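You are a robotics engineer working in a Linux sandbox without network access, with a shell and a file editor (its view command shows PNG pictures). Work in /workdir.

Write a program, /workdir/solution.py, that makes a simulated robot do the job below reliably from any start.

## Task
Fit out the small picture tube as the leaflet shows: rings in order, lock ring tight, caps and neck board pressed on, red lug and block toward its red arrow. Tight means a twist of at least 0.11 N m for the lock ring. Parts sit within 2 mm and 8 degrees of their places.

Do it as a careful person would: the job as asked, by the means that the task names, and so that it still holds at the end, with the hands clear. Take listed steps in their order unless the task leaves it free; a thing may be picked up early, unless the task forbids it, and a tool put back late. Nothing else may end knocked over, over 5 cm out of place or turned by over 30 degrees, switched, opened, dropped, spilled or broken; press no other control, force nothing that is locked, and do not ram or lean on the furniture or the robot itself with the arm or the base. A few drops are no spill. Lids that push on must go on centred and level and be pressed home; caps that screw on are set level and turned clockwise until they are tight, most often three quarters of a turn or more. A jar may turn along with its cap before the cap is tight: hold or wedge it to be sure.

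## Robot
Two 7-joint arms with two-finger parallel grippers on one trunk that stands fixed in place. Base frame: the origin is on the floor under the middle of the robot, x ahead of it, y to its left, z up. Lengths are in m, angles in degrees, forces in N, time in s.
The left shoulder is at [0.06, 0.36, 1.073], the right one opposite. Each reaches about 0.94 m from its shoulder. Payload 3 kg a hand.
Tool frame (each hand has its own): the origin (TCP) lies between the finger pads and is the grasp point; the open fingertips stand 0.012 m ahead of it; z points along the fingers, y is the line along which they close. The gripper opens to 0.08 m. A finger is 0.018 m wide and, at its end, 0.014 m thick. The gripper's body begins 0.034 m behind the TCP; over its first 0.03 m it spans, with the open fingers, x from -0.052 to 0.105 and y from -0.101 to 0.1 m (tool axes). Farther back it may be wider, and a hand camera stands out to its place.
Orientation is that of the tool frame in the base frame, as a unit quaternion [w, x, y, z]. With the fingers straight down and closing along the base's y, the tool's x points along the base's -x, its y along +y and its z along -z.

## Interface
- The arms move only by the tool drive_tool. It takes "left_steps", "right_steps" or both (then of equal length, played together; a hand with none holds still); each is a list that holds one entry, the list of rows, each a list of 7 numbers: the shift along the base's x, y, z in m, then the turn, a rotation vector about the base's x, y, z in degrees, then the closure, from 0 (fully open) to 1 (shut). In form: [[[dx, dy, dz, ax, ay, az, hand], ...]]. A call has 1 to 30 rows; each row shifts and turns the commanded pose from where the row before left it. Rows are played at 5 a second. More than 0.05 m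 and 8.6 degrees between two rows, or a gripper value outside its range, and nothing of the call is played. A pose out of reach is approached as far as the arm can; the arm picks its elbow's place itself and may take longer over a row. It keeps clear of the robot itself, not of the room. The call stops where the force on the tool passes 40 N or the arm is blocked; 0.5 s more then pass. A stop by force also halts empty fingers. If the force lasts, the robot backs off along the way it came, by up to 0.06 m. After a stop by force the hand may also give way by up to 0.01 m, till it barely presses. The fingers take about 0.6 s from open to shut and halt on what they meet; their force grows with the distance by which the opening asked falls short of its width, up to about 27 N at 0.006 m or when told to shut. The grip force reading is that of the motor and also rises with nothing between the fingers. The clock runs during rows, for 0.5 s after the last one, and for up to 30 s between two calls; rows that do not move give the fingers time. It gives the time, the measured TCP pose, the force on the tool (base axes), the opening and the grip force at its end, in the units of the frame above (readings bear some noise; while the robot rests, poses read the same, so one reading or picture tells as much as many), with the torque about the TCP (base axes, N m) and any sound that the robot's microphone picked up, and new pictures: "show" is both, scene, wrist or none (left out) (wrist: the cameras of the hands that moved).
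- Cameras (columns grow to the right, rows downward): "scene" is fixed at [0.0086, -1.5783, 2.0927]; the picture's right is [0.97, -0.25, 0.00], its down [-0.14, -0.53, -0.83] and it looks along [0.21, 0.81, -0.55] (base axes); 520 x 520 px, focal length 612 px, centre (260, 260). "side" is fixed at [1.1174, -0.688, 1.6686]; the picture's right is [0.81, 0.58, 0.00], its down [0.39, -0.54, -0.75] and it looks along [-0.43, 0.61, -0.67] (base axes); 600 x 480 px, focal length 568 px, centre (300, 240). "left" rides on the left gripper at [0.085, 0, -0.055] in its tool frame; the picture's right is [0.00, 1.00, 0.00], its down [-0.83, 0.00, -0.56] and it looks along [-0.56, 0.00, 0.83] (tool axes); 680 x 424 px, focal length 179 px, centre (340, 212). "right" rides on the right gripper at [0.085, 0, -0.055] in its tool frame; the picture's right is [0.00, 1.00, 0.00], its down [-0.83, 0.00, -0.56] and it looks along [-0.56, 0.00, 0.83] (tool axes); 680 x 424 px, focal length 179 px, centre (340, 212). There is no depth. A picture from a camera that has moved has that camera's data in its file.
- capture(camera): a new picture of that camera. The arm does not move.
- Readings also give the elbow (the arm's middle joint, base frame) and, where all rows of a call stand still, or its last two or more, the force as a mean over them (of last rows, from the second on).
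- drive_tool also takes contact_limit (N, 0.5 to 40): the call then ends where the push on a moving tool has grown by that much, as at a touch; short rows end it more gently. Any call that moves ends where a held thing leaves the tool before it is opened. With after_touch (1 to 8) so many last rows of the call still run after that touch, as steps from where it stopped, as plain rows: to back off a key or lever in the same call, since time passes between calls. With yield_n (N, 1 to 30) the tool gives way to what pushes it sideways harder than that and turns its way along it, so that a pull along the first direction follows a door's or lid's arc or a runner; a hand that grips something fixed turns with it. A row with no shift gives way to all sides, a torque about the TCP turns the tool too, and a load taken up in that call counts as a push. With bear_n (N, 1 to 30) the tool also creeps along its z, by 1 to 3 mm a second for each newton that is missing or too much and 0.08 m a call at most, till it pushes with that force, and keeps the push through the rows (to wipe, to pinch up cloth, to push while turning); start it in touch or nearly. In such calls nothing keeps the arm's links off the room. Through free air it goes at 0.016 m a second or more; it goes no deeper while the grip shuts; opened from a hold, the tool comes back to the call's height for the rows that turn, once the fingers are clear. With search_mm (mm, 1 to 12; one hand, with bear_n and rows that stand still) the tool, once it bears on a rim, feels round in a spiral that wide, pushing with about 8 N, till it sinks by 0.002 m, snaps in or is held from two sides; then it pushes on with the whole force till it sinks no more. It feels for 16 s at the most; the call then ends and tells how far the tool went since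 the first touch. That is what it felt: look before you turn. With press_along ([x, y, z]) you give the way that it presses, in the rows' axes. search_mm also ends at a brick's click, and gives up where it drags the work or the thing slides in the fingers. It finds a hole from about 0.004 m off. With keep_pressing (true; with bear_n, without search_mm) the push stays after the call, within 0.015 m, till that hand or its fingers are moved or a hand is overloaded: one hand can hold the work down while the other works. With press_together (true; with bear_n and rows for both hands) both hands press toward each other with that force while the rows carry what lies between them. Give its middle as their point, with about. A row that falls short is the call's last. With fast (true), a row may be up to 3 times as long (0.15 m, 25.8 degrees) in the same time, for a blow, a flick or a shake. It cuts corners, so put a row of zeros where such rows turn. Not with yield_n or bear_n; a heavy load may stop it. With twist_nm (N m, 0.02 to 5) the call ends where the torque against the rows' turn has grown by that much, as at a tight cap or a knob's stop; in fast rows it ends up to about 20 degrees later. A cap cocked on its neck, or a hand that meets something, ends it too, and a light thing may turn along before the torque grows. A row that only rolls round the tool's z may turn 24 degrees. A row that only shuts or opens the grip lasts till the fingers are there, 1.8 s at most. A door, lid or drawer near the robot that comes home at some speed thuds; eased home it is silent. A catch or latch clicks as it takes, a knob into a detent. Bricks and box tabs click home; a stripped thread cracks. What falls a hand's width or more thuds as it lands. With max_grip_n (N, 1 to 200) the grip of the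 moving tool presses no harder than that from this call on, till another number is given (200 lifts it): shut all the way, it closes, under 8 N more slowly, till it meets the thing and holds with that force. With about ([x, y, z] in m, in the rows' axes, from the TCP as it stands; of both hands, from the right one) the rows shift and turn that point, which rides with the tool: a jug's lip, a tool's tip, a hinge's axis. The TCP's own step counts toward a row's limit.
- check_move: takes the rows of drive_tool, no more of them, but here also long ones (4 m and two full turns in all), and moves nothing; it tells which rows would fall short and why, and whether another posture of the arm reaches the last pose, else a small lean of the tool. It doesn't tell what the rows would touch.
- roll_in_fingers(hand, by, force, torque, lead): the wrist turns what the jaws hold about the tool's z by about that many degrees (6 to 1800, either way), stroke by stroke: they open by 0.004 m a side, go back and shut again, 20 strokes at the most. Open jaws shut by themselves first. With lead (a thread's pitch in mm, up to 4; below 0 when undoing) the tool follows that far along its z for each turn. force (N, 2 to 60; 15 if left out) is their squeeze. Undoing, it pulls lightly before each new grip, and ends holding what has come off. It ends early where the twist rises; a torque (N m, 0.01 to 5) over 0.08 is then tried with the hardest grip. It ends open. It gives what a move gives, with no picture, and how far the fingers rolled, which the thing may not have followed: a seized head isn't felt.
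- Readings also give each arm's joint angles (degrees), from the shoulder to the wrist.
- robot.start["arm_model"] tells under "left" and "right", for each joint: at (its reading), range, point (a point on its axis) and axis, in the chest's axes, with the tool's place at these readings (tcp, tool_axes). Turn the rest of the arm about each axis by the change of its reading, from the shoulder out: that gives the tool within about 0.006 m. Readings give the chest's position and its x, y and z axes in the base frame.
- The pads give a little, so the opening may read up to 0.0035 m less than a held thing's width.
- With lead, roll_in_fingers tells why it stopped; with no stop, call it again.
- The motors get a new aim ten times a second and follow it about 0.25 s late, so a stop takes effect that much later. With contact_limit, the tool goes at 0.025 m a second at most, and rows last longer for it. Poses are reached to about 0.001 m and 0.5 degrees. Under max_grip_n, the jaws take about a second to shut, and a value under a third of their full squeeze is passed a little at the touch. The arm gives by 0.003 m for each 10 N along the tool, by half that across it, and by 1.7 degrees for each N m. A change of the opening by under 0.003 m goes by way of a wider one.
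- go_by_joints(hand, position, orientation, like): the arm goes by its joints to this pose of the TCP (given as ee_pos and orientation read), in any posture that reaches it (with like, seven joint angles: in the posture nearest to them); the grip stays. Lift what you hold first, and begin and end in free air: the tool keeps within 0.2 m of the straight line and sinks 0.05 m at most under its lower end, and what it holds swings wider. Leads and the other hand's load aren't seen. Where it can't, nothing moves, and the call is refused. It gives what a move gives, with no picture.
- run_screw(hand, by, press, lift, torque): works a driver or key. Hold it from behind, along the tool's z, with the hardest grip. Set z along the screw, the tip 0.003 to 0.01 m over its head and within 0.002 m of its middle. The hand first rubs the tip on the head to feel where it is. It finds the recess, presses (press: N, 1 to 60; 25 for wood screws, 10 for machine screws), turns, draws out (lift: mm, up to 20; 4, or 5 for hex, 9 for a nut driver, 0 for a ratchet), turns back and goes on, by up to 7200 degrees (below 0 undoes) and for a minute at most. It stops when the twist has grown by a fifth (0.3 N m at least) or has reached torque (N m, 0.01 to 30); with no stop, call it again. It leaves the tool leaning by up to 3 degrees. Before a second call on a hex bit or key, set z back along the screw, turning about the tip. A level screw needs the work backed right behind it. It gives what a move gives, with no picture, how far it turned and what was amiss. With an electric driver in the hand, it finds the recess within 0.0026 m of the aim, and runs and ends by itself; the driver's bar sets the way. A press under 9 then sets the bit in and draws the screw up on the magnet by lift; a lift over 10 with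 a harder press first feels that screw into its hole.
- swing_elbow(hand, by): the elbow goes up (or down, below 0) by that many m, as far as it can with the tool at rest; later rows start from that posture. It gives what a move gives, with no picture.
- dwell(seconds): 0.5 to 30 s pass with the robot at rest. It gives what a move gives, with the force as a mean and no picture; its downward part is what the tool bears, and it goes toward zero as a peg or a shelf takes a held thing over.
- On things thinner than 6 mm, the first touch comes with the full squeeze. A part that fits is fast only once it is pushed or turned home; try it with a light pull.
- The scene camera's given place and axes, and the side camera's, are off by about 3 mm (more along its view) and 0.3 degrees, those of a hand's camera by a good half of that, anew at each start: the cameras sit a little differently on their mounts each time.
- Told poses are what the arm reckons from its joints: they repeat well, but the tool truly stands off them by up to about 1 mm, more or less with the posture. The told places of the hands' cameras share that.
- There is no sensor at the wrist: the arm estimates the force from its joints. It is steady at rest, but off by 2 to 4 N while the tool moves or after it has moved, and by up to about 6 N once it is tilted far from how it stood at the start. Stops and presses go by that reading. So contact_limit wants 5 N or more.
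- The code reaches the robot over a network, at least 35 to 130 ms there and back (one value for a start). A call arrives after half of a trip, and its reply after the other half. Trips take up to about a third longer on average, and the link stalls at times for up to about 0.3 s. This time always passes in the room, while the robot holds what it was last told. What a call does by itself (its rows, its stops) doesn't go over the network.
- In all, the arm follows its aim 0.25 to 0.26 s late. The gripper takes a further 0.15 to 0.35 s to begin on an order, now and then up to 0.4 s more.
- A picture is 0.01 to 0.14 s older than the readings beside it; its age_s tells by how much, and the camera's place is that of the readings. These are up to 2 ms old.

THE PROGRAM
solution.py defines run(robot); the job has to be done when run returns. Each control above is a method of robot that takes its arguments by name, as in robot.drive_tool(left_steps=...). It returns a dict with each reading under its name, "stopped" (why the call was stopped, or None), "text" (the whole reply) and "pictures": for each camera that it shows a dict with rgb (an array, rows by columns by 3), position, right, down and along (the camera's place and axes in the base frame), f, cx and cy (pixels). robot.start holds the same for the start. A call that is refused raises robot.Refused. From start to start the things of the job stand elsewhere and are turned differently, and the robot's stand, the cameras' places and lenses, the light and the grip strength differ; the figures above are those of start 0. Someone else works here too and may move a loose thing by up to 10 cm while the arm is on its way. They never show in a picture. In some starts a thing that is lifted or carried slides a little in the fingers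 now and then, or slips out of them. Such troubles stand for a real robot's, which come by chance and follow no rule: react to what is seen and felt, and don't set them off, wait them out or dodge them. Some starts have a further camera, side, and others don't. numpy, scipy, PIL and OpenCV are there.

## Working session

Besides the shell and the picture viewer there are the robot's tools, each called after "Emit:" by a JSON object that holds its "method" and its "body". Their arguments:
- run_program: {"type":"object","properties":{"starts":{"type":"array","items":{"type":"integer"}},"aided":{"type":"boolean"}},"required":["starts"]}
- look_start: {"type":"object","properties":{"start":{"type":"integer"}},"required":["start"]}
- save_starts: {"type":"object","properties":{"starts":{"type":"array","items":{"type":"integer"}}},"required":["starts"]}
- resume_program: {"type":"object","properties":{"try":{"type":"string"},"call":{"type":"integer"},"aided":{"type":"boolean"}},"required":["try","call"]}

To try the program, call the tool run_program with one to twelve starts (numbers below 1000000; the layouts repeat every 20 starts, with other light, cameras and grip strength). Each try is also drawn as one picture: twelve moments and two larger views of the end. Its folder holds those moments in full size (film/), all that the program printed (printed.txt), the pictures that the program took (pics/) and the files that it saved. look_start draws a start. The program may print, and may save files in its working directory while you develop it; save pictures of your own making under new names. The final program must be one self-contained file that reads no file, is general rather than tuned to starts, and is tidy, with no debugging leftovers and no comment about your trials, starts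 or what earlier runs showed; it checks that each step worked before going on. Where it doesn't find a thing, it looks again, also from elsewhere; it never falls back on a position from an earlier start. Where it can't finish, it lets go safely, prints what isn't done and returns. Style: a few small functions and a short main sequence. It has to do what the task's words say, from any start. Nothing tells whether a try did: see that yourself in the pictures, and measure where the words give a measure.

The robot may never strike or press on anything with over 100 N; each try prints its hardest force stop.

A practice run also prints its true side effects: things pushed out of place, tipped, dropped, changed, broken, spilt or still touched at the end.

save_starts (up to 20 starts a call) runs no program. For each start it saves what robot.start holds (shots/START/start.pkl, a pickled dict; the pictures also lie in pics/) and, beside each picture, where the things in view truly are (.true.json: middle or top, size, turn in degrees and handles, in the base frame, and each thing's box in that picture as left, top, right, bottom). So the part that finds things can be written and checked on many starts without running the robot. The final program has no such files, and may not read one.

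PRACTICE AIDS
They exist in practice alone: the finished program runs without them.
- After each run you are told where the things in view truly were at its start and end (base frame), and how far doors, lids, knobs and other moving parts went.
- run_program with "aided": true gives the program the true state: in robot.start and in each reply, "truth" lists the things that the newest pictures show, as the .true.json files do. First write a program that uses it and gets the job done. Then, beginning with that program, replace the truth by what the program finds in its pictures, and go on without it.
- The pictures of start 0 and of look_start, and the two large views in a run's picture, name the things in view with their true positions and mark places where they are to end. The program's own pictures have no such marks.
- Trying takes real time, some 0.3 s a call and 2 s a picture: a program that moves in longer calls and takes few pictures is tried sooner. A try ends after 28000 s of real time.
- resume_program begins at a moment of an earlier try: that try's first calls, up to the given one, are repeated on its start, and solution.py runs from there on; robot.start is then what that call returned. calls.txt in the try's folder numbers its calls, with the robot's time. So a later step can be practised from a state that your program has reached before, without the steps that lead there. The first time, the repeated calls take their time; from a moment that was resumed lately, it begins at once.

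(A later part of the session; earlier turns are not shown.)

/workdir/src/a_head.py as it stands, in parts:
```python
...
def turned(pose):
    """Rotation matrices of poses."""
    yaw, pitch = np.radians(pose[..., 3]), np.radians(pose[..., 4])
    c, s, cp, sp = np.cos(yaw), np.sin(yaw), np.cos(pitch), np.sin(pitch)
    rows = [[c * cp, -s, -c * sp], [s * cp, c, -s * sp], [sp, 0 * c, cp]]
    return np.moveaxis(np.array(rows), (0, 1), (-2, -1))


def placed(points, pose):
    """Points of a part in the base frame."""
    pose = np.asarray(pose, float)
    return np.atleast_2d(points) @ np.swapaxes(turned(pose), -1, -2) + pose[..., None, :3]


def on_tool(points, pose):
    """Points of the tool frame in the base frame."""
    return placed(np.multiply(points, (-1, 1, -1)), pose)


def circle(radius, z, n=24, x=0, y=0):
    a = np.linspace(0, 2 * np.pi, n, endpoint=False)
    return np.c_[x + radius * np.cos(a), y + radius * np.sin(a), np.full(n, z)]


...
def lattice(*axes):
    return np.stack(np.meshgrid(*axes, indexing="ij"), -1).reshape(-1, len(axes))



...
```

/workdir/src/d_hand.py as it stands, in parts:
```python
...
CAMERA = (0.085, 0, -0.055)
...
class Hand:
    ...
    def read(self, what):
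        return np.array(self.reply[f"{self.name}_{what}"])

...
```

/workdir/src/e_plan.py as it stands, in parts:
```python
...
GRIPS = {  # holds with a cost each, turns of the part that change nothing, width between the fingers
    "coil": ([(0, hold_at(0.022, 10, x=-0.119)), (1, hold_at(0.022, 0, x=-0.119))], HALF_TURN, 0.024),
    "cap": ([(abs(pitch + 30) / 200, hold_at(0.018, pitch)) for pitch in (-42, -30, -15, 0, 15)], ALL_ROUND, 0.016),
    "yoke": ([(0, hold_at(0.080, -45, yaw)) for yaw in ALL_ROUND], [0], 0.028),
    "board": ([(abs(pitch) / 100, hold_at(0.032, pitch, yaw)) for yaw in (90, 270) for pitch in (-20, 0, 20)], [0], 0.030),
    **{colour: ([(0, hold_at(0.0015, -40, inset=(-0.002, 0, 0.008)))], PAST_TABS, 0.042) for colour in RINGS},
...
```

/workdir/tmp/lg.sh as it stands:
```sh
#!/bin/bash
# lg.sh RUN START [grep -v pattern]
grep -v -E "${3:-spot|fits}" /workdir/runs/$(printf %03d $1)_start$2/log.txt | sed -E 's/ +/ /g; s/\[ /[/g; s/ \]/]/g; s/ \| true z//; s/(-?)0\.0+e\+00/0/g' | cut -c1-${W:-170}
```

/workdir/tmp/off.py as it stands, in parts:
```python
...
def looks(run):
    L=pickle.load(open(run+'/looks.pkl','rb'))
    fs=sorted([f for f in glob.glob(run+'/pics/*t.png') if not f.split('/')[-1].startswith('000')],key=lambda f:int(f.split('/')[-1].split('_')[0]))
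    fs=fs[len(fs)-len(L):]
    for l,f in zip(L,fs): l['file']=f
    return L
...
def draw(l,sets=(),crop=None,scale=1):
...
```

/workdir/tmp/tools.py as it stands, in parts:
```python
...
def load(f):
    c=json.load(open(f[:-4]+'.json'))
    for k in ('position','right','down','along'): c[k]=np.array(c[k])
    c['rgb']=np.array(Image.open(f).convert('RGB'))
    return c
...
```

```bash
cd /workdir; ls runs | tail -20; for s in 0 2 15; do echo "#### $s"; W=150 tmp/lg.sh 17 $s 'spot|fits' | awk '/===== yoke/{p=1} p' ; done
```

```text
011_start2
012_start2
013_start15
013_start2
013_start3
013_start9
016_start0
016_start1
016_start11
016_start15
016_start16
016_start3
016_start7
016_start9
017_start0
017_start11
017_start15
017_start2
017_start3
017_start9
#### 0
[73 154] ===== yoke
[73 154] way yoke left 0.8 [0.7256 0.4565 0.988 210. -45.] [0.7695 0.0981 1.102 218.8438 -45.]
[77 161] fine yoke [0.726 0.4555 0.908 -89.0625 0.] 0.73 err [6. 1.5] yaw 0.9 0.955 tilt 0
[77 161] way yoke left 0.8 [0.726 0.4555 0.988 75.9375 -45.] [0.7695 0.0981 1.102 173.8438 -45.]
[82 171] fine yoke [0.725 0.4543 0.908 -86.4375 0.] 0.61 err [5. 0.3] yaw 3.6 0.955 tilt 0
[86 178] took [-0.0008 0.0012 -0.0001 0.226 -0.2889] 0.027
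[92 195] >> l ["stopped in row 9 (left hand): the force on the tool changed by as much as was asked; the commanded pose now lies on the row's line, as
[92 195] yoke down [0.0003 0.0003 0.0799 0.3495 -0.1187] [-0.8 1.8 -2.7]
[92 195] TROUBLE yoke the yoke doesn't go down the neck
[99 215] ===== yoke
[99 215] way yoke left 0.8 [0.725 0.4543 0.988 78.5625 -45.] [0.7695 0.0981 1.102 173.8438 -45.]
[103 221] fine yoke [0.7259 0.4535 0.908 -86.5312 0.] 0.64 err [4.9 -0.5] yaw 3.5 0.955 tilt 0
[108 227] took [-0.0006 0.0001 -0.0003 0.0348 -0.0563] 0.027
[114 247] yoke down [-0.0005 -0.0003 -0.0001 -0.0599 -0.0208] [-1.2 0.2 -0.9]
[115 249] ===== purple
[115 249] way purple right 0.1 [0.8068 -0.1281 0.9269 150. -40.] [0.7662 0.0966 1.1359 203.8438 -40.]
[120 260] fine purple [0.8098 -0.1285 0.918 -0.375 0.] 0.51 err [-1.2 -1.5] yaw -2.4 0.919 tilt 0
[125 268] took [0.0003 -0.0001 0.0003 -0.0764 -0.1517] 0.0394
[128 272] ring in hand [-0.0025 -0.0022 0.0009] 0.34
[128 272] neck [-0.0016 -0.0022] 0.48
[131 278] ring down [-0.0005 0.0001 -0.0002 -0.4323 0.0218] [0.7 1.2 1.2]
[132 279] ===== grey
[132 279] way grey right 0.1 [0.6761 -0.267 0.9269 135. -40.] [0.7646 0.0944 1.1359 203.8438 -40.]
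[136 285] fine grey [0.678 -0.269 0.918 0. 0.] 0.50 err [-1. -1.] yaw 88.0 0.919 tilt 0
[141 292] took [0.0007 0.0003 -0.0003 -0.1651 0.1083] 0.041
[144 298] ring in hand [-0.0008 -0.0032 0.0007] 0.33
[144 298] neck [0.0005 -0.0022] 0.47
[147 303] >> r ["stopped in row 6 (right hand): the force on the tool changed by as much as was asked; the commanded pose now lies on the row's line, 
[147 303] ring down [0.0003 0.0012 0.0061 -0.0177 -0.0626] [1.2 -0.7 -0.9]
[149 312] >> r ['the right tool went since the first touch: [0.001, 0.0011, -0.0002]', 'stopped in row 10 (right hand): it sank and bears again, or is
[149 312] ring search [0.0014 0.002 -0.022 -0.0948 -0.4252] [0.8 1.6 0.9]
[150 314] ===== board
[150 314] way board left 1.9 [0.722 0.3542 0.94 180.9375 20.] [0.7684 0.0937 1.194 278.8438 20.]
[155 326] fine board [0.7227 0.3532 0.908 -89.9062 0.] 0.48 
[160 334] took [0. 0.0002 -0.0002 -0.3543 -0.4161] 0.0292
[163 340] board in hand [-0.003 0.0045 -0.0015 -2.2812 0.] 0.18
[163 340] neck [-0.0008 0.0064] 0.26
[167 344] >> l ["stopped in row 5 (left hand): the force on the tool changed by as much as was asked; the commanded pose now lies on the row's line, a
[167 344] board down [0. -0.0008 0.0083 -0.602 0.1954] [0.9 2.9 -0.1]
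[168 347] >> l ['the left tool went since the first touch: [0.0004, -0.0001, -0.0085]', 'heard: snap', 'stopped in row 10 (left hand): it sank and bea
[168 347] board pressed True [0.0003 -0.0007 -0.0024 -0.4345 0.2595] [-2.7 1.2 1.6]
#### 2
[72 148] ===== yoke
[72 148] way yoke left 0.7 [0.5148 0.5062 0.988 270. -45.] [0.5385 0.1333 1.102 185.3438 -45.]
[77 161] fine yoke [0.5152 0.505 0.908 -87.375 0.] 0.75 err [6.2 0.] yaw 0.6 0.955 tilt 0
[77 161] way yoke left 0.7 [0.5152 0.505 0.988 -87.375 -45.] [0.5385 0.1333 1.102 -84.6562 -45.]
[81 163] fine yoke [0.515 0.5052 0.908 -88.5 0.] 0.75 err [6. 0.2] yaw -0.5 0.955 tilt 0
[85 169] took [0.0004 -0.0006 -0.0003 -0.0041 -0.1835] 0.0273
[89 178] >> l ["stopped in row 8 (left hand): the force on the tool changed by as much as was asked; the commanded pose now lies on the row's line, as
[89 178] yoke down [-0. -0.0005 0.0922 -0.1025 -0.0288] [-0.3 -0.8 -0.7]
[89 178] TROUBLE yoke the yoke doesn't go down the neck
[95 192] ===== yoke
[95 192] way yoke left 0.7 [0.515 0.5052 0.988 -88.5 -45.] [0.5385 0.1333 1.102 -84.6562 -45.]
[99 196] fine yoke [0.5163 0.5055 0.908 -84.4688 0.] 0.75 err [5.3 0.5] yaw 0.5 0.955 tilt 0
[104 202] took [-0.0004 -0.0002 0.0001 -0.1166 -0.2557] 0.0273
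[109 213] >> l ["stopped in row 9 (left hand): the force on the tool changed by as much as was asked; the commanded pose now lies on the row's line, a
[109 213] yoke down [-0.0003 -0.0013 0.0809 -0.0401 -0.2258] [-1.6 -3.4 0.]
[109 213] TROUBLE yoke the yoke doesn't go down the neck
[115 226] ===== purple
[115 226] way purple right 0.1 [0.5316 -0.1542 0.9269 -45. -40.] [0.5351 0.132 1.1359 200.3438 -40.]
[119 233] fine purple [0.5295 -0.1539 0.918 -7.4062 0.] 0.40 err [-0.5 -0.9] yaw 1.6 0.919 tilt 0
[124 239] took [-0.0005 -0.0001 -0.0004 0.1053 -0.0318] 0.0408
[128 250] ring in hand [-0.0003 0.0012 0.0004] 0.28
[128 250] neck [-0.0029 -0.0023] 0.63
[131 255] ring down [-0.0009 0.0003 -0. -0.2903 -0.1653] [-1.5 2.6 1.5]
[132 256] ===== grey
[132 256] way grey left 0.1 [0.4586 -0.2165 0.9269 135. -40.] [0.5321 0.1315 1.1359 170.3438 -40.]
[137 269] fine grey [0.4628 -0.2219 0.918 0. 0.] 0.50 err [0.8 -0.9] yaw -90.0 0.919 tilt 0
[142 276] took [-0. 0.0001 -0.0005 0.1417 0.0374] 0.0408
[145 281] ring in hand [-0.0006 -0.0007 -0.0011] 0.41
[145 281] neck [0.0017 -0.0016] 0.43
[150 288] ring down [-0.0002 -0.0004 -0.0002 0.3614 -0.0129] [1. 1.5 -0.3]
[151 289] ===== board
[151 289] way board left 7.5 [0.5137 0.4023 0.94 2.3438 20.] [0.5374 0.1293 1.194 5.3438 20.]
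[156 299] fine board [0.5143 0.4032 0.908 -88.75 0.] 0.44 
[161 306] took [0. -0.0003 -0.0001 0.1837 0.0411] 0.0291
[164 310] board in hand [0.0004 -0.001 -0.0023 -0.8438 0.] 0.27
[164 310] neck [-0.007 0.0006] 0.32
[169 315] >> l ["stopped in row 4 (left hand): the force on the tool changed by as much as was asked; the commanded pose now lies on the row's line, a
[169 315] board down [0.0005 -0.0001 0.0117 0.2162 0.1968] [1.5 0.1 2.7]
[170 320] >> l ['the left tool went since the first touch: [0.0046, 0.0004, -0.0138]', 'heard: snap', 'stopped in row 10 (left hand): it sank and bear
[170 320] board pressed True [0.0051 0.0002 -0.0022 0.0126 1.3397] [2.9 0.6 1.2]
#### 15
[67 145] ===== yoke
[67 145] way yoke left 0.8 [0.6883 0.4816 0.988 270. -45.] [0.7063 0.1341 1.102 179.875 -45.]
[72 158] way yoke left 0.8 [0.6899 0.4794 0.988 270. -45.] [0.7063 0.1341 1.102 179.875 -45.]
[76 163] fine yoke [0.6889 0.4782 0.908 -91.125 0.] 0.72 err [4.9 -0.8] yaw -1.1 0.955 tilt 0
[76 163] way yoke left 0.8 [0.6889 0.4782 0.988 208.875 -45.] [0.7063 0.1341 1.102 209.875 -45.]
[80 167] fine yoke [0.6889 0.4794 0.908 -89.9062 0.] 0.72 err [4.9 0.4] yaw 0.1 0.955 tilt 0
[85 173] took [-0.0002 0.0005 -0.0001 -0.098 0.2209] 0.0273
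[91 186] >> l ["stopped in row 13 (left hand): the force on the tool changed by as much as was asked; the commanded pose now lies on the row's line, a
[91 186] yoke down [-0.0005 -0.0012 0.0362 0.0822 0.263] [2.2 1. -2.9]
[91 186] TROUBLE yoke the yoke doesn't go down the neck
[97 200] ===== yoke
[97 200] way yoke left 0.8 [0.6889 0.4794 0.988 210.0938 -45.] [0.7063 0.1341 1.102 209.875 -45.]
[101 206] fine yoke [0.69 0.4814 0.908 -89.7188 0.] 0.73 err [5. 0.4] yaw 0.3 0.955 tilt 0
[106 212] took [-0.0003 -0.0003 -0.0001 -0.1458 0.0603] 0.0273
[112 228] >> l ["stopped in row 16 (left hand): the force on the tool changed by as much as was asked; the commanded pose now lies on the row's line, 
[112 228] yoke down [0.0002 -0.001 0.0003 -0.0514 -0.0223] [1.5 -1. -3.4]
[113 229] ===== purple
[113 229] way purple right 0.1 [0.6791 -0.1505 0.9269 135. -40.] [0.7028 0.1332 1.1359 194.875 -40.]
[118 239] fine purple [0.6807 -0.1528 0.918 -9.75 0.] 0.43 err [0.7 0.2] yaw -0.8 0.919 tilt 0
[123 246] took [-0.0002 -0.0005 -0.0001 0.028 0.2444] 0.0407
[126 251] ring in hand [0.0004 -0.0009 0.0003] 0.34
[126 251] neck [0.0016 -0.0017] 0.51
[129 256] ring down [-0.0003 0.0001 0.0005 -0.2499 0.2715] [0.3 -0.8 -0.3]
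[130 257] ===== grey
[130 257] way grey right 0.1 [0.6111 -0.2183 0.9269 135. -40.] [0.7044 0.1315 1.1359 194.875 -40.]
[134 263] fine grey [0.6127 -0.2212 0.918 0. 0.] 0.47 err [0.7 -0.2] yaw -90.0 0.919 tilt 0
[139 269] took [-0.0005 0.0001 -0.0002 0.0101 0.3698] 0.0409
[142 275] ring in hand [0.0071 0.0042 -0.0004] 0.31
[142 275] neck [0.0011 -0.0002] 0.53
[146 279] >> r ["stopped in row 4 (right hand): the force on the tool changed by as much as was asked; the commanded pose now lies on the row's line, 
[147 280] >> r ["stopped in row 3 (right hand): the force on the tool changed by as much as was asked; the commanded pose now lies on the row's line, 
[147 280] ring down [-0.0004 0.0017 0.0423 -0.4095 0.0007] [-0.2 1.9 2.5]
[149 285] >> r ['the right tool went since the first touch: [0.002, 0.0031, -0.0306]', 'stopped in row 10 (right hand): it sank and bears again, or is
[149 285] ring search [0.0016 0.0049 0.0111 -0.4036 -0.4433] [0. -0.8 1.]
[149 285] TROUBLE grey the ring doesn't go onto the sleeve
[151 292] >> r ["stopped in row 6 (right hand): the force on the tool changed by as much as was asked; the commanded pose now lies on the row's line, 
[155 300] ===== grey
[155 300] way grey right 0.1 [0.602 -0.2253 0.9269 180. -40.] [0.6997 0.1255 1.1359 194.875 -40.]
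[159 308] way grey right 0.1 [0.5925 -0.2216 0.9269 180. -40.] [0.6997 0.1255 1.1359 194.875 -40.]
[163 311] fine grey [0.6027 -0.2192 0.908 0. 0.] 0.21 err [1.7 -1.2] yaw 88.0 0.920 tilt 33
[163 311] way grey right 0.1 [0.592 -0.2234 0.9169 180. -40.] [0.6997 0.1255 1.1359 194.875 -40.]
[167 314] fine grey [0.6024 -0.2187 0.908 0. 0.] 0.21 err [1.4 -0.7] yaw 88.0 0.920 tilt 33
[170 318] >> r ["stopped in row 6 (right hand): the force on the tool changed by as much as was asked; the commanded pose now lies on the row's line, 
[172 320] took [-0.0003 0.0001 0.0083 0.1786 -0.2405] 0.0376
[175 326] ring in hand [0.006 -0.0045 0.0003] 0.33
[175 326] neck [-0.0012 0.0001] 0.49
[178 330] >> r ["stopped in row 4 (right hand): the force on the tool changed by as much as was asked; the commanded pose now lies on the row's line, 
[179 331] >> r ["stopped in row 5 (right hand): the force on the tool changed by as much as was asked; the commanded pose now lies on the row's line, 
[179 331] ring down [0.0012 0.0004 0.0322 -0.0931 -0.3489] [1.8 1.3 1.5]
[181 338] >> r ['the right tool went since the first touch: [0.0034, 0.0007, -0.014]', 'stopped in row 10 (right hand): it sank and bears again, or is
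[181 338] ring search [0.0046 0.0012 0.0179 -0.1809 0.5513] [0.4 -1.1 0.2]
[181 338] TROUBLE grey the ring doesn't go onto the sleeve
[183 344] >> r ["stopped in row 6 (right hand): the force on the tool changed by as much as was asked; the commanded pose now lies on the row's line, 
[187 351] ===== board
[187 351] way board left 0.3 [0.6841 0.3788 0.94 -0.9375 0.] [0.7078 0.1323 1.194 -0.125 0.]
[191 358] fine board [0.6856 0.3766 0.908 -90.0625 0.] 0.42 
[196 364] took [-0.0006 -0.0001 0.0001 0.177 -0.1147] 0.0292
[199 369] board in hand [-0.0012 -0.0035 -0.0036 -5.3438 0.] 0.21
[199 369] neck [0.0115 0.0003] 0.39
[202 371] >> l ["stopped in row 4 (left hand): the force on the tool changed by as much as was asked; the commanded pose now lies on the row's line, a
[202 371] board down [-0.0003 -0.0002 0.0112 0.2395 -0.1147] [1.3 0.3 0.4]
[203 388] >> l ['the left tool went since the first touch: [-0.0002, -0.0006, 0.0]'] [0.7187 0.1317 1.1932 0.1146 0.1146] [3.2 0.8 7.8]
[203 388] board pressed False [-0.0006 -0.0009 0.0112 0.2396 0.1146] [3.2 0.8 7.8]
```

```bash
cd /workdir; W=330 tmp/lg.sh 17 11 'spot|fits' | awk '/===== cap/{p=1} p' | head -40; ls runs/017_start11 runs/017_start11/film; python3 - <<'E'
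import pickle,numpy as np
np.set_printoptions(precision=4,suppress=True,linewidth=200)
s=pickle.load(open('shots/0/start.pkl','rb'))
m=s['arm_model']
import pprint
print(m.keys()); pprint.pprint(m['left'],width=200)
E
```

```text
[31 70] ===== cap
[31 70] way cap left 0.4 [0.5281 -0.1535 0.918 150. -15.] [0.7942 0.3021 0.986 222.375 -15.]
[35 80] fine cap [0.5295 -0.1515 0.9 0. 0.] 0.74 err [0.5 0.5] yaw -14.0 0.908 tilt 0
[40 86] took [-0. 0. 0.0006 -0.0608 0.0675] 0.0153
[43 93] pin [0.0013 0.0005] 0.49
[44 94] >> l ['the left forearm leant on something, up to 11 N'] [0.7958 0.3045 1.0043 -137.9153 -15.0697] [-0.3 0.4 -0.6]
[45 95] >> l ['the left forearm leant on something, up to 8 N'] [0.7952 0.3023 1.0043 -137.9245 -15.2165] [-1.3 0.9 -0.9]
[46 96] >> l ['the left forearm leant on something, up to 6 N'] [0.7951 0.3021 1.0041 -138.0252 -15.0749] [-0.8 1. -0.8]
[47 97] >> l ['the left forearm leant on something, up to 21 N', 'stops so far: 1', 'stopped in row 3 (left hand): the arm was blocked; the commanded pose is now the measured one'] [0.7963 0.3018 1.0024 -137.8894 -15.2409] [-1.2 -0.9 -0.4]
[47 97] cap down [0.0008 -0.0008 0.0164 -0.2644 -0.2409] [-1.2 -0.9 -0.4]
[48 104] >> l ['the left tool went since the first touch: [-0.0034, 0.0059, -0.0053]', 'the left forearm leant on something, up to 14 N', 'stops so far: 1', 'stopped in row 10 (left hand): it sank and bears again, or is held from two sides; the commanded pose is now the measured one'] [0.7937 0.3069 0.9927 -137.553 -15.4735] [-0
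[48 104] cap pressed False [-0.0018 0.0043 0.0067 0.072 -0.4735] [-0.9 -0.2 2.9]
[48 104] TROUBLE cap the cap didn't snap on
[49 110] >> l ['stops so far: 1'] [0.5289 -0.1512 0.9429 -209.6901 -15.0028] [-0.3 -1.2 2.3]
[50 112] >> l ['stops so far: 1', "stopped in row 6 (left hand): the force on the tool changed by as much as was asked; the commanded pose now lies on the row's line, as far along as the tool got"] [0.5292 -0.1511 0.919 -209.671 -14.8495] [-0.9 -1.4 0.6]
[51 113] >> l ['stops so far: 1'] [0.5293 -0.151 0.919 -209.7011 -14.8638] [-1.2 -1.3 0.5]
[52 114] >> l ['stops so far: 1'] [0.5294 -0.151 0.919 -209.7011 -14.8638] [-1.1 -1.1 0.3]
[53 120] >> l ['stops so far: 1'] [0.3594 0.5104 1.2524 -135.8442 -0.0431] [-2.4 0.4 0.7]
[54 121] >> r ['stops so far: 1'] [0.3593 -0.5088 1.2546 132.0985 -0.093] [0.7 0.2 1.1]
[54 121] ===== cap
[54 121] way cap left 0.4 [0.5295 -0.1515 0.918 150. -15.] [0.7942 0.3021 0.986 222.375 -15.]
[55 131] >> l ['stops so far: 1'] [0.4735 -0.0894 0.9946 -210.4524 -36.1267] [-2.4 -1.3 -0.5]
[57 132] >> l ['stops so far: 1'] [0.5298 -0.1518 0.9577 -210.6412 -14.921] [-1.3 -1.2 2.4]
[58 132] fine cap [0.5315 -0.1514 0.9 0. 0.] 0.77 err [0.5 -0.4] yaw -14.0 0.908 tilt 0
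[58 132] way cap left 0.4 [0.5315 -0.1514 0.918 510. -15.] [0.7942 0.3021 0.986 222.375 -15.]
[59 137] >> l ['stops so far: 1'] [0.4759 -0.0896 0.9948 -210.4693 -36.3997] [-1.4 -2.4 0.8]
[61 139] >> l ['stops so far: 1'] [0.5319 -0.1515 0.9578 -210.4819 -14.9403] [-3. 0.3 1.]
[62 139] fine cap [0.5319 -0.1515 0.9 0. 0.] 0.76 err [0.9 -0.5] yaw -14.0 0.908 tilt 0
[63 140] >> l ['stops so far: 1'] [0.5326 -0.1517 0.9458 -210.5206 -15.174] [-1.8 1.1 2.]
[64 141] >> l ['stops so far: 1'] [0.5326 -0.1517 0.9458 -210.5206 -15.174] [-1.5 1.3 2.2]
[65 142] >> l ['stops so far: 1'] [0.5318 -0.1511 0.9456 -210.5206 -15.174] [-1.4 0.5 2.8]
[66 144] >> l ['stops so far: 1'] [0.5315 -0.1517 0.918 -210.5206 -15.174] [-1.5 0.3 -0.6]
[67 145] >> l ['stops so far: 1'] [0.5316 -0.1516 0.9176 -210.5206 -15.174] [-1.5 0.5 -0.9]
[67 145] took [-0.0003 -0.0001 -0.0004 -0.5206 -0.174] 0.0151
[68 146] >> l ['stops so far: 1'] [0.5318 -0.1509 0.9423 -210.5206 -15.174] [-1.1 -0.6 1.6]
[69 152] >> l ['stops so far: 1'] [0.7788 0.289 1.0199 -138.1717 -15.1722] [-1.5 -0.8 -0.5]
[70 152] pin [0.0006 -0.0055] 0.36
[71 153] >> l ['stops so far: 1'] [0.7939 0.2974 1.0029 -138.1661 -15.2783] [-0.3 -1.3 1.]
[72 154] >> l ['stops so far: 1'] [0.7947 0.2969 1.0036 -138.0618 -15.1669] [-0.5 -1.7 0.]
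[73 155] >> l ['stops so far: 1'] [0.7948 0.2969 1.0037 -138.0618 -15.1669] [-0.2 -2.1 -0.2]
runs/017_start11:
calls.txt
film
film.png
log.txt
looks.pkl
pics
printed.txt
solution.py

runs/017_start11/film:
00_0s.png
01_21s.png
02_44s.png
03_70s.png
04_93s.png
05_120s.png
06_146s.png
07_173s.png
08_212s.png
09_254s.png
10_301s.png
11_353s.png
dict_keys(['left', 'right'])
{'at': [22.5, 0.64, 4.44, 90.66, -0.06, 88.71, 26.93],
 'axis': [[0.0, 0.0, -1.0], [0.3826, 0.9239, 0.0], [-0.0103, 0.0043, -0.9999], [0.453, 0.8915, -0.0009], [-0.8913, 0.4529, 0.0226], [0.453, 0.8915, 0.0001], [0.0001, -0.0002, 1.0]],
 'point': [[0.06, 0.36, 0.0], [0.06, 0.36, 0.0], [0.0632, 0.3587, 0.316], [0.1368, 0.3213, 0.3151], [0.4807, 0.1466, 0.3889], [0.4807, 0.1466, 0.3889], [0.5592, 0.1067, 0.2818]],
 'range': [[-164.0, 164.0], [-99.0, 99.0], [-164.0, 164.0], [6.0, 174.0], [-164.0, 164.0], [-33.0, 179.0], [-209.0, 119.0]],
 'slides': [False, False, False, False, False, False, False],
 'tcp': [0.5592, 0.1067, 0.1818],
 'tool_axes': [[-1.0, 0.0002, 0.0001], [0.0002, 1.0, 0.0002], [-0.0001, 0.0002, -1.0]]}
```

View /workdir/runs/017_start11/film/04_93s.png

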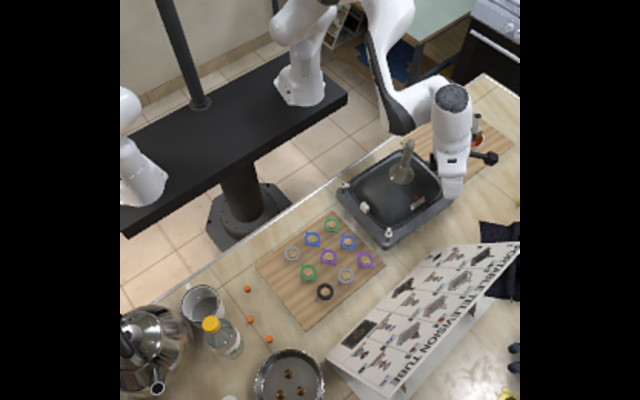

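```bash
cd /workdir; grep -n "tube tube" runs/017_start11/log.txt | head; sed -n 40,50p runs/017_start11/calls.txt | cut -c1-300; W=200 tmp/lg.sh 17 11 'spot|fits|stops so far: [0-9]*.\]' | awk '/^\[7[3-9]/{p=1} p' | head -40
```

```text
3:[5 11] tube tube [ 0.6938  0.1875  0.9    87.375   0.    ] 0.46 err [0.8 0.5] yaw 0.4 | true z 1.031 tilt 0
40 86.0 s drive_tool
41 87.2 s drive_tool
42 93.0 s drive_tool
43 93.0 s capture
44 93.9 s drive_tool
45 94.7 s drive_tool
46 95.5 s drive_tool
47 96.6 s drive_tool
48 103.5 s drive_tool
49 109.5 s drive_tool
50 111.6 s drive_tool
[74 156] cap down [-0.0005 -0.0003 0.0008 -0.4368 -0.1669] [-1.3 -1.7 1.6]
[75 164] >> l ['the left tool went since the first touch: [0.003, 0.001, -0.0005]', 'stops so far: 1', 'stopped in row 10 (left hand): it sank and bears again, or is held from two sides; the commanded
[75 164] cap pressed False [0.0024 0.0009 -0.0016 -1.2385 -0.5206] [-5.4 -1.2 2.5]
[75 164] TROUBLE cap the cap didn't snap on
[81 181] ===== cap
[81 181] way cap left 0.4 [0.5319 -0.1515 0.918 510. -15.] [0.7942 0.3021 0.986 222.375 -15.]
[85 192] fine cap [0.5327 -0.1508 0.9 0. 0.] 0.71 err [0.7 0.2] yaw -15.0 0.908 tilt 0
[85 192] way cap left 0.4 [0.5327 -0.1508 0.918 870. -15.] [0.7942 0.3021 0.986 222.375 -15.]
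[89 199] fine cap [0.5329 -0.1509 0.9 0. 0.] 0.72 err [0.9 0.1] yaw -15.0 0.908 tilt 0
[94 205] took [-0. 0.0002 -0.0002 -0.2954 0.2511] 0.0151
[96 212] >> l ['the left forearm leant on something, up to 22 N', 'stops so far: 2, the hardest at 40 N', 'stopped in row 25 (left hand): the force on the tool passed its limit at 40 N (the readings a
[96 212] TROUBLE cap the hand met something
[97 218] >> l ['stops so far: 2, the hardest at 40 N'] [0.533 -0.1508 0.9437 -209.6713 -14.922] [-2.2 -0.4 -0.2]
[98 220] >> l ['stops so far: 2, the hardest at 40 N'] [0.5324 -0.1506 0.9188 -209.6676 -14.8121] [-0.9 -1.5 0.2]
[99 221] >> l ['stops so far: 2, the hardest at 40 N'] [0.5323 -0.1507 0.9187 -209.8485 -14.9112] [0. -1.8 0.4]
[100 223] >> l ['stops so far: 2, the hardest at 40 N'] [0.5323 -0.1507 0.9187 -209.8485 -14.9112] [-0.4 -1.8 0.8]
[101 229] >> l ['stops so far: 2, the hardest at 40 N'] [0.3594 0.5102 1.253 -135.9497 0.4249] [0.9 -0.9 -1.2]
[102 230] >> r ['stops so far: 2, the hardest at 40 N'] [0.3591 -0.5083 1.2547 132.0985 -0.093] [-0.5 -0.3 0.7]
[102 230] ===== cap
[102 230] way cap left 0.4 [0.5329 -0.1509 0.918 870. -15.] [0.7942 0.3021 0.986 222.375 -15.]
[103 240] >> l ['stops so far: 2, the hardest at 40 N'] [0.4766 -0.0898 0.995 -209.8279 -35.7803] [-3.7 -1.3 -0.5]
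[105 241] >> l ['stops so far: 2, the hardest at 40 N'] [0.5333 -0.1518 0.9582 -210.0379 -14.7425] [-3. -2.3 0.9]
[106 241] fine cap [0.5328 -0.1503 0.9 0. 0.] 0.71 err [0.8 -0.3] yaw -16.0 0.908 tilt 0
[106 241] way cap left 0.4 [0.5328 -0.1503 0.918 1230. -15.] [0.7942 0.3021 0.986 222.375 -15.]
[107 246] >> l ['stops so far: 2, the hardest at 40 N'] [0.4762 -0.0898 0.994 -209.687 -35.6839] [-0.7 -1.2 0.4]
[109 247] >> l ['stops so far: 2, the hardest at 40 N'] [0.5332 -0.1509 0.9579 -210.1701 -14.8187] [-2.7 -0.4 0.5]
[110 247] fine cap [0.5328 -0.1501 0.9 0. 0.] 0.71 err [0.8 -0.1] yaw -16.0 0.908 tilt 0
[111 249] >> l ['stops so far: 2, the hardest at 40 N'] [0.533 -0.151 0.946 -209.9536 -14.6876] [-1.5 -1.3 2.7]
[112 250] >> l ['stops so far: 2, the hardest at 40 N'] [0.5331 -0.1509 0.946 -209.9536 -14.6876] [-1.5 -1.3 2.6]
[113 250] >> l ['stops so far: 2, the hardest at 40 N'] [0.5328 -0.1494 0.9459 -209.9536 -14.6876] [-2.2 -2. 2.6]
[114 252] >> l ['stops so far: 2, the hardest at 40 N'] [0.533 -0.1493 0.9172 -209.9536 -14.6876] [-1. -0.3 2.1]
[115 254] >> l ['stops so far: 2, the hardest at 40 N'] [0.533 -0.1493 0.9173 -209.9536 -14.6876] [-1.5 -0.1 2.6]
[115 254] took [0.0002 0.0008 -0.0007 0.0464 0.3124] 0.0153
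[116 255] >> l ['stops so far: 2, the hardest at 40 N'] [0.5327 -0.1493 0.9421 -209.9536 -14.6876] [-2. -1.1 2.5]
[117 261] >> l ['the left forearm leant on something, up to 42 N', 'stops so far: 3, the hardest at 40 N', 'stopped in row 25 (left hand): the arm was blocked; the commanded pose is now the measured o
[117 261] TROUBLE cap the hand met something
[118 266] >> l ['stops so far: 3, the hardest at 40 N'] [0.5332 -0.15 0.9437 -209.6296 -15.119] [-1.7 -0.6 1.3]
[119 268] >> l ['stops so far: 3, the hardest at 40 N'] [0.5331 -0.1511 0.9182 -209.8078 -15.1088] [-1. -0.5 0.3]
[120 270] >> l ['stops so far: 3, the hardest at 40 N'] [0.533 -0.1511 0.9182 -209.8078 -15.1088] [-1.1 -0.3 0.5]
[121 271] >> l ['stops so far: 3, the hardest at 40 N'] [0.533 -0.1511 0.9182 -209.8078 -15.1088] [-1.1 -0.2 0.7]
```

```bash
cd /workdir; cat > tmp/v1.py <<'E'
exec(open('/workdir/tmp/off.py').read())
ims=[]
for s in (0,2,15):
    L=looks('runs/017_start%d'%s)
    for l in L:
        if l['tag'] in('purple','grey') and l['pose'][2]>1.17 and l['pose'][2]<1.19 and l['gap']<0.05:
            hold=GRIPS['grey'][0][0][1]
            ring=np.r_[on_tool((-0.002,0,0.008),l['pose'])[0]-(0,0,0.0015),l['pose'][3],0]
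            t=[t for t in l['truth'] if 'tube' in t['name']]
            sets=[placed(circle(0.021,0.003),ring),placed(circle(0.0145,0.003),ring)]
            if t: sets.append(circle(0.00775,1.162,24,*t[0]['centre'][:2]))
            print(s,l['call'],l['pose'],l['shift'],t[0]['centre'] if t else None,[ (x['name'],x['centre']) for x in l['truth'] if x['centre'][2]>1.15])
            ims.append(draw(l,sets,(ring[:3],55),3.5))
w,h=ims[0].size
o=Image.new('RGB',(w*4,h*2))
for i,im in enumerate(ims[:8]): o.paste(im,(i%4*w,i//4*h))
o.save('tmp/v.png')
E
python3 tmp/v1.py
```

```text
0 128 [  0.7656   0.0967   1.1838 203.5372 -40.1364] [ 0.0014 -0.0008 -0.0019] [0.768, 0.098, 1.031] [('magnet ring', [0.768, 0.097, 1.176])]
0 144 [  0.7638   0.0949   1.1836 203.3316 -40.3407] [ 0.0014 -0.0008 -0.0019] [0.768, 0.098, 1.031] [('spacer ring', [0.767, 0.096, 1.175])]
2 128 [  0.5346   0.1327   1.1833 200.0867 -40.3101] [-0.0014  0.0007 -0.0005] [0.536, 0.13, 1.031] [('magnet ring', [0.538, 0.135, 1.176])]
2 145 [   0.532     0.1324    1.1818 -189.2438  -40.0215] [ 0.0013  0.0009 -0.0045] [0.536, 0.13, 1.031] [('spacer ring', [0.534, 0.132, 1.176])]
15 126 [  0.7023   0.1333   1.1832 194.8708 -39.7711] [-0.0004 -0.001   0.0057] [0.706, 0.133, 1.031] [('magnet ring', [0.705, 0.134, 1.176])]
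15 142 [  0.7044   0.1314   1.1825 194.5605 -39.8653] [-0.0004 -0.001   0.0057] [0.706, 0.133, 1.031] [('spacer ring', [0.708, 0.132, 1.175])]
15 175 [  0.6993   0.1249   1.1832 194.7819 -40.3489] [-0.0005 -0.001   0.0057] [0.706, 0.133, 1.031] [('spacer ring', [0.71, 0.128, 1.178])]
```

View /workdir/tmp/v.png

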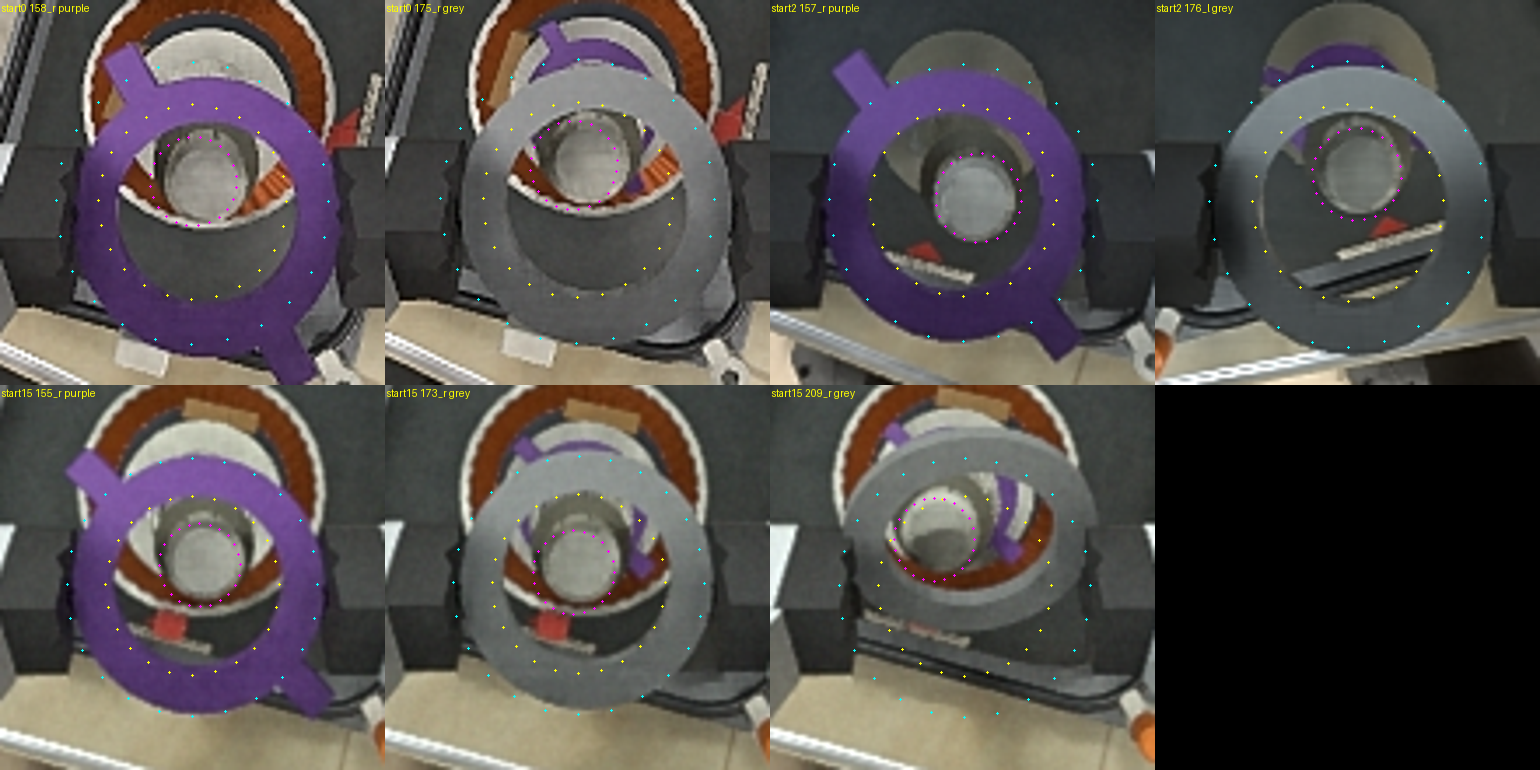

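```bash
cd /workdir; cat > tmp/v2.py <<'E'
exec(open('/workdir/tmp/off.py').read())
ims=[]
def seam(gap):
    y=gap/2+0.0091
    s=np.vstack([lattice([0.009], [y], np.linspace(-0.0023, 0.0107, 8)),lattice(np.linspace(-0.007, 0.007, 8), [y], [-0.0043])])
    return np.vstack([s,s*(1,-1,1)])
for s,hand in ((0,'right'),(15,'right')):
    L=[l for l in looks('runs/017_start%d'%s) if l['hand']==hand]
    pick=[[l for l in L if l['gap']>0.07][0],[l for l in L if l['gap']>0.07][-1],[l for l in L if l['gap']<0.05][0]]
    for l in pick:
        print(l['gap'],l['pose'])
        ims.append(draw(l,[on_tool(seam(l['gap']),l['pose'])],(200,230,480,350),2.7))
w,h=ims[0].size
o=Image.new('RGB',(w*2,h*3))
for i,im in enumerate(ims): o.paste(im,(i//3*w,i%3*h))
o.save('tmp/v.png')
E
python3 tmp/v2.py
```

```text
0.0799 [  0.6895  -0.1772   1.2266 174.8749 -34.2261]
0.0799 [  0.6755  -0.2675   0.9673 134.8281 -39.9692]
0.0151 [  0.6182   0.1814   1.0207 159.3437 -30.0418]
0.08 [  0.6268  -0.1445   1.2265 179.2468 -34.0785]
0.0798 [  0.5927  -0.2238   0.9564 180.1534 -39.9854]
0.0147 [ 0.6257  0.029   1.0204 44.9597 15.4054]
```

View /workdir/tmp/v.png

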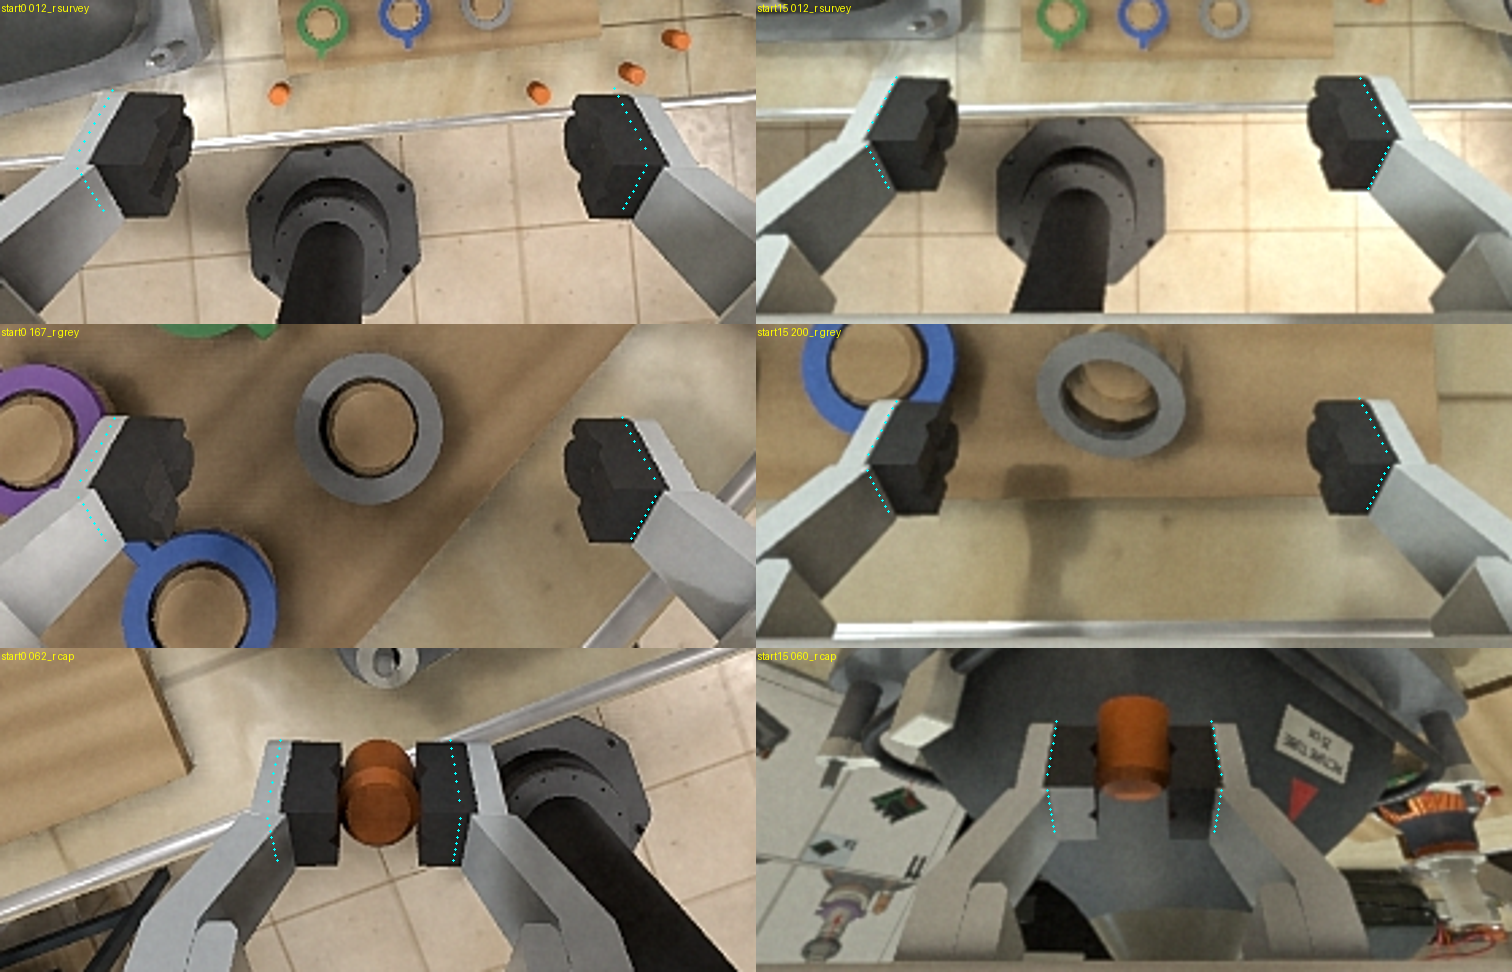

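```bash
cd /workdir; cat > tmp/v3.py <<'E'
exec(open('/workdir/tmp/off.py').read())
for s,hand in ((0,'right'),(15,'right')):
    L=[l for l in looks('runs/017_start%d'%s) if l['hand']==hand]
    for l in L[:7]:
        c=load(l['file']); R=turned(l['pose'])*np.array([-1,1,-1])
        print(s,l['call'],((c['position']-l['pose'][:3])@R*1000).round(1),np.array(c['right'])@R,np.array(c['along'])@R, c['f'],c.get('age_s'))
s=pickle.load(open('shots/0/start.pkl','rb'))
p=s['pictures']['right']; print({k:v for k,v in p.items() if k!='rgb'}, s['right_ee_pos'],s['right_orientation'])
E
python3 tmp/v3.py; cat runs/017_start0/pics/012_right.json; ls runs/017_start0/pics | head
```

```text
0 9 [ 84.9   1.3 -54.1] [-0.0009  1.0001 -0.004 ] [-0.5625  0.0028  0.8268] 178.6 0.097
0 38 [ 85.    1.  -53.1] [ 0.0012  1.     -0.0011] [-0.5643  0.0016  0.8255] 178.6 0.122
0 40 [ 84.7   0.8 -53.9] [-0.0011  1.0001 -0.0032] [-0.5613  0.002   0.8277] 178.6 0.115
0 48 [ 85.6   1.1 -53.9] [-0.0013  1.     -0.0017] [-0.5631  0.0007  0.8264] 178.6 0.115
0 118 [ 85.    0.5 -53.4] [0.0005 1.     0.0003] [-0.5642  0.0001  0.8257] 178.6 0.103
0 120 [ 85.3   1.5 -53.8] [-0.0017  1.0001  0.0017] [-0.5621 -0.0024  0.8271] 178.6 0.092
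0 128 [ 84.2   1.4 -54. ] [-0.002   1.      0.0063] [-0.5636 -0.0064  0.826 ] 178.6 0.106
15 9 [ 85.3   0.4 -53.8] [0.0009 1.     0.0017] [-0.5622 -0.0009  0.827 ] 178.6 0.123
15 36 [ 84.2  -1.3 -54.5] [-0.0016  1.     -0.0098] [-0.5631  0.0072  0.8263] 178.6 0.109
15 38 [ 84.8   0.5 -54.3] [-0.0012  1.     -0.0023] [-0.5631  0.0012  0.8264] 178.6 0.112
15 45 [ 84.8  -0.8 -54.5] [-0.0001  1.      0.0008] [-0.5618 -0.0007  0.8274] 178.6 0.098
15 53 [ 84.7  -0.8 -53.8] [-0.0007  1.0001 -0.0004] [-0.5636 -0.0001  0.826 ] 178.6 0.098
15 55 [ 84.4  -1.3 -54. ] [ 0.0007  1.     -0.0016] [-0.5621  0.0018  0.827 ] 178.6 0.101
15 61 [ 85.2   1.5 -53.7] [-0.0011  1.     -0.0001] [-0.5641 -0.0006  0.8257] 178.6 0.111
{'position': array([ 0.417 , -0.2482,  1.3321]), 'right': array([ 0.    ,  1.    , -0.0011]), 'down': array([0.8259, 0.0006, 0.5638]), 'along': array([ 0.5638, -0.0009, -0.8259]), 'f': 178.6, 'cx': 340.0, 'cy': 212.0, 'age_s': 0.122} [0.5021, -0.2469, 1.2781] [0.001, -0.001, 1.0, 0.0]
{"position": [0.729, -0.182, 1.3191], "right": [-0.0923, -0.9958, 0.0028], "down": [-0.9958, 0.0923, 0.0], "along": [-0.0003, -0.0028, -1.0], "f": 178.6, "cx": 340.0, "cy": 212.0, "age_s": 0.097}000_left.json
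000_left.png
000_right.json
000_right.png
000_scene.json
000_scene.png
000_side.json
000_side.png
004_left.json
004_left.png
```

```bash
cd /workdir; cat > tmp/v3.py <<'E'
exec(open('/workdir/tmp/off.py').read())
M=np.array([[0,1,0],[-0.8262,0,-0.5634],[-0.5634,0,0.8262]])
for s in (0,15,3):
  st=pickle.load(open('shots/%d/start.pkl'%s,'rb'))
  for hand in ('right','left'):
    L=[l for l in looks('runs/017_start%d'%s) if l['hand']==hand]
    out=[]
    items=[(st['pictures'][hand],np.r_[st[hand+'_ee_pos'],0,0])]+[(load(l['file']),l['pose']) for l in L]
    for c,pose in items:
        A=np.array([c['right'],c['down'],c['along']]); R=A.T@M
        d=(c['position']-pose[:3]-R@CAMERA)*1000
        out.append(d)
    out=np.array(out); print(s,hand,'start',out[0].round(1),'mean',out[1:].mean(0).round(1),'sd',out[1:].std(0).round(2))
E
python3 tmp/v3.py
```

```text
0 right start [-0.1 -1.4 -1. ] mean [ 0.5 -1.2 -1.1] sd [0.22 0.25 0.41]
0 left start [ 0.2  0.1 -0. ] mean [ 0.6  0.5 -0.2] sd [0.33 0.29 0.53]
15 right start [ 0.8 -0.6 -1. ] mean [ 1.1 -0.4 -0.8] sd [0.29 0.2  0.31]
15 left start [-0.3  0.4 -0.3] mean [-0.1  0.5 -0.1] sd [0.2  0.22 0.26]
3 right start [-0.4  0.6 -0.8] mean [-0.1  0.9 -0.5] sd [0.23 0.14 0.2 ]
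3 left start [-0.6 -0.1 -0.3] mean [-0.2 -0.2 -0.1] sd [0.31 0.23 0.35]
```

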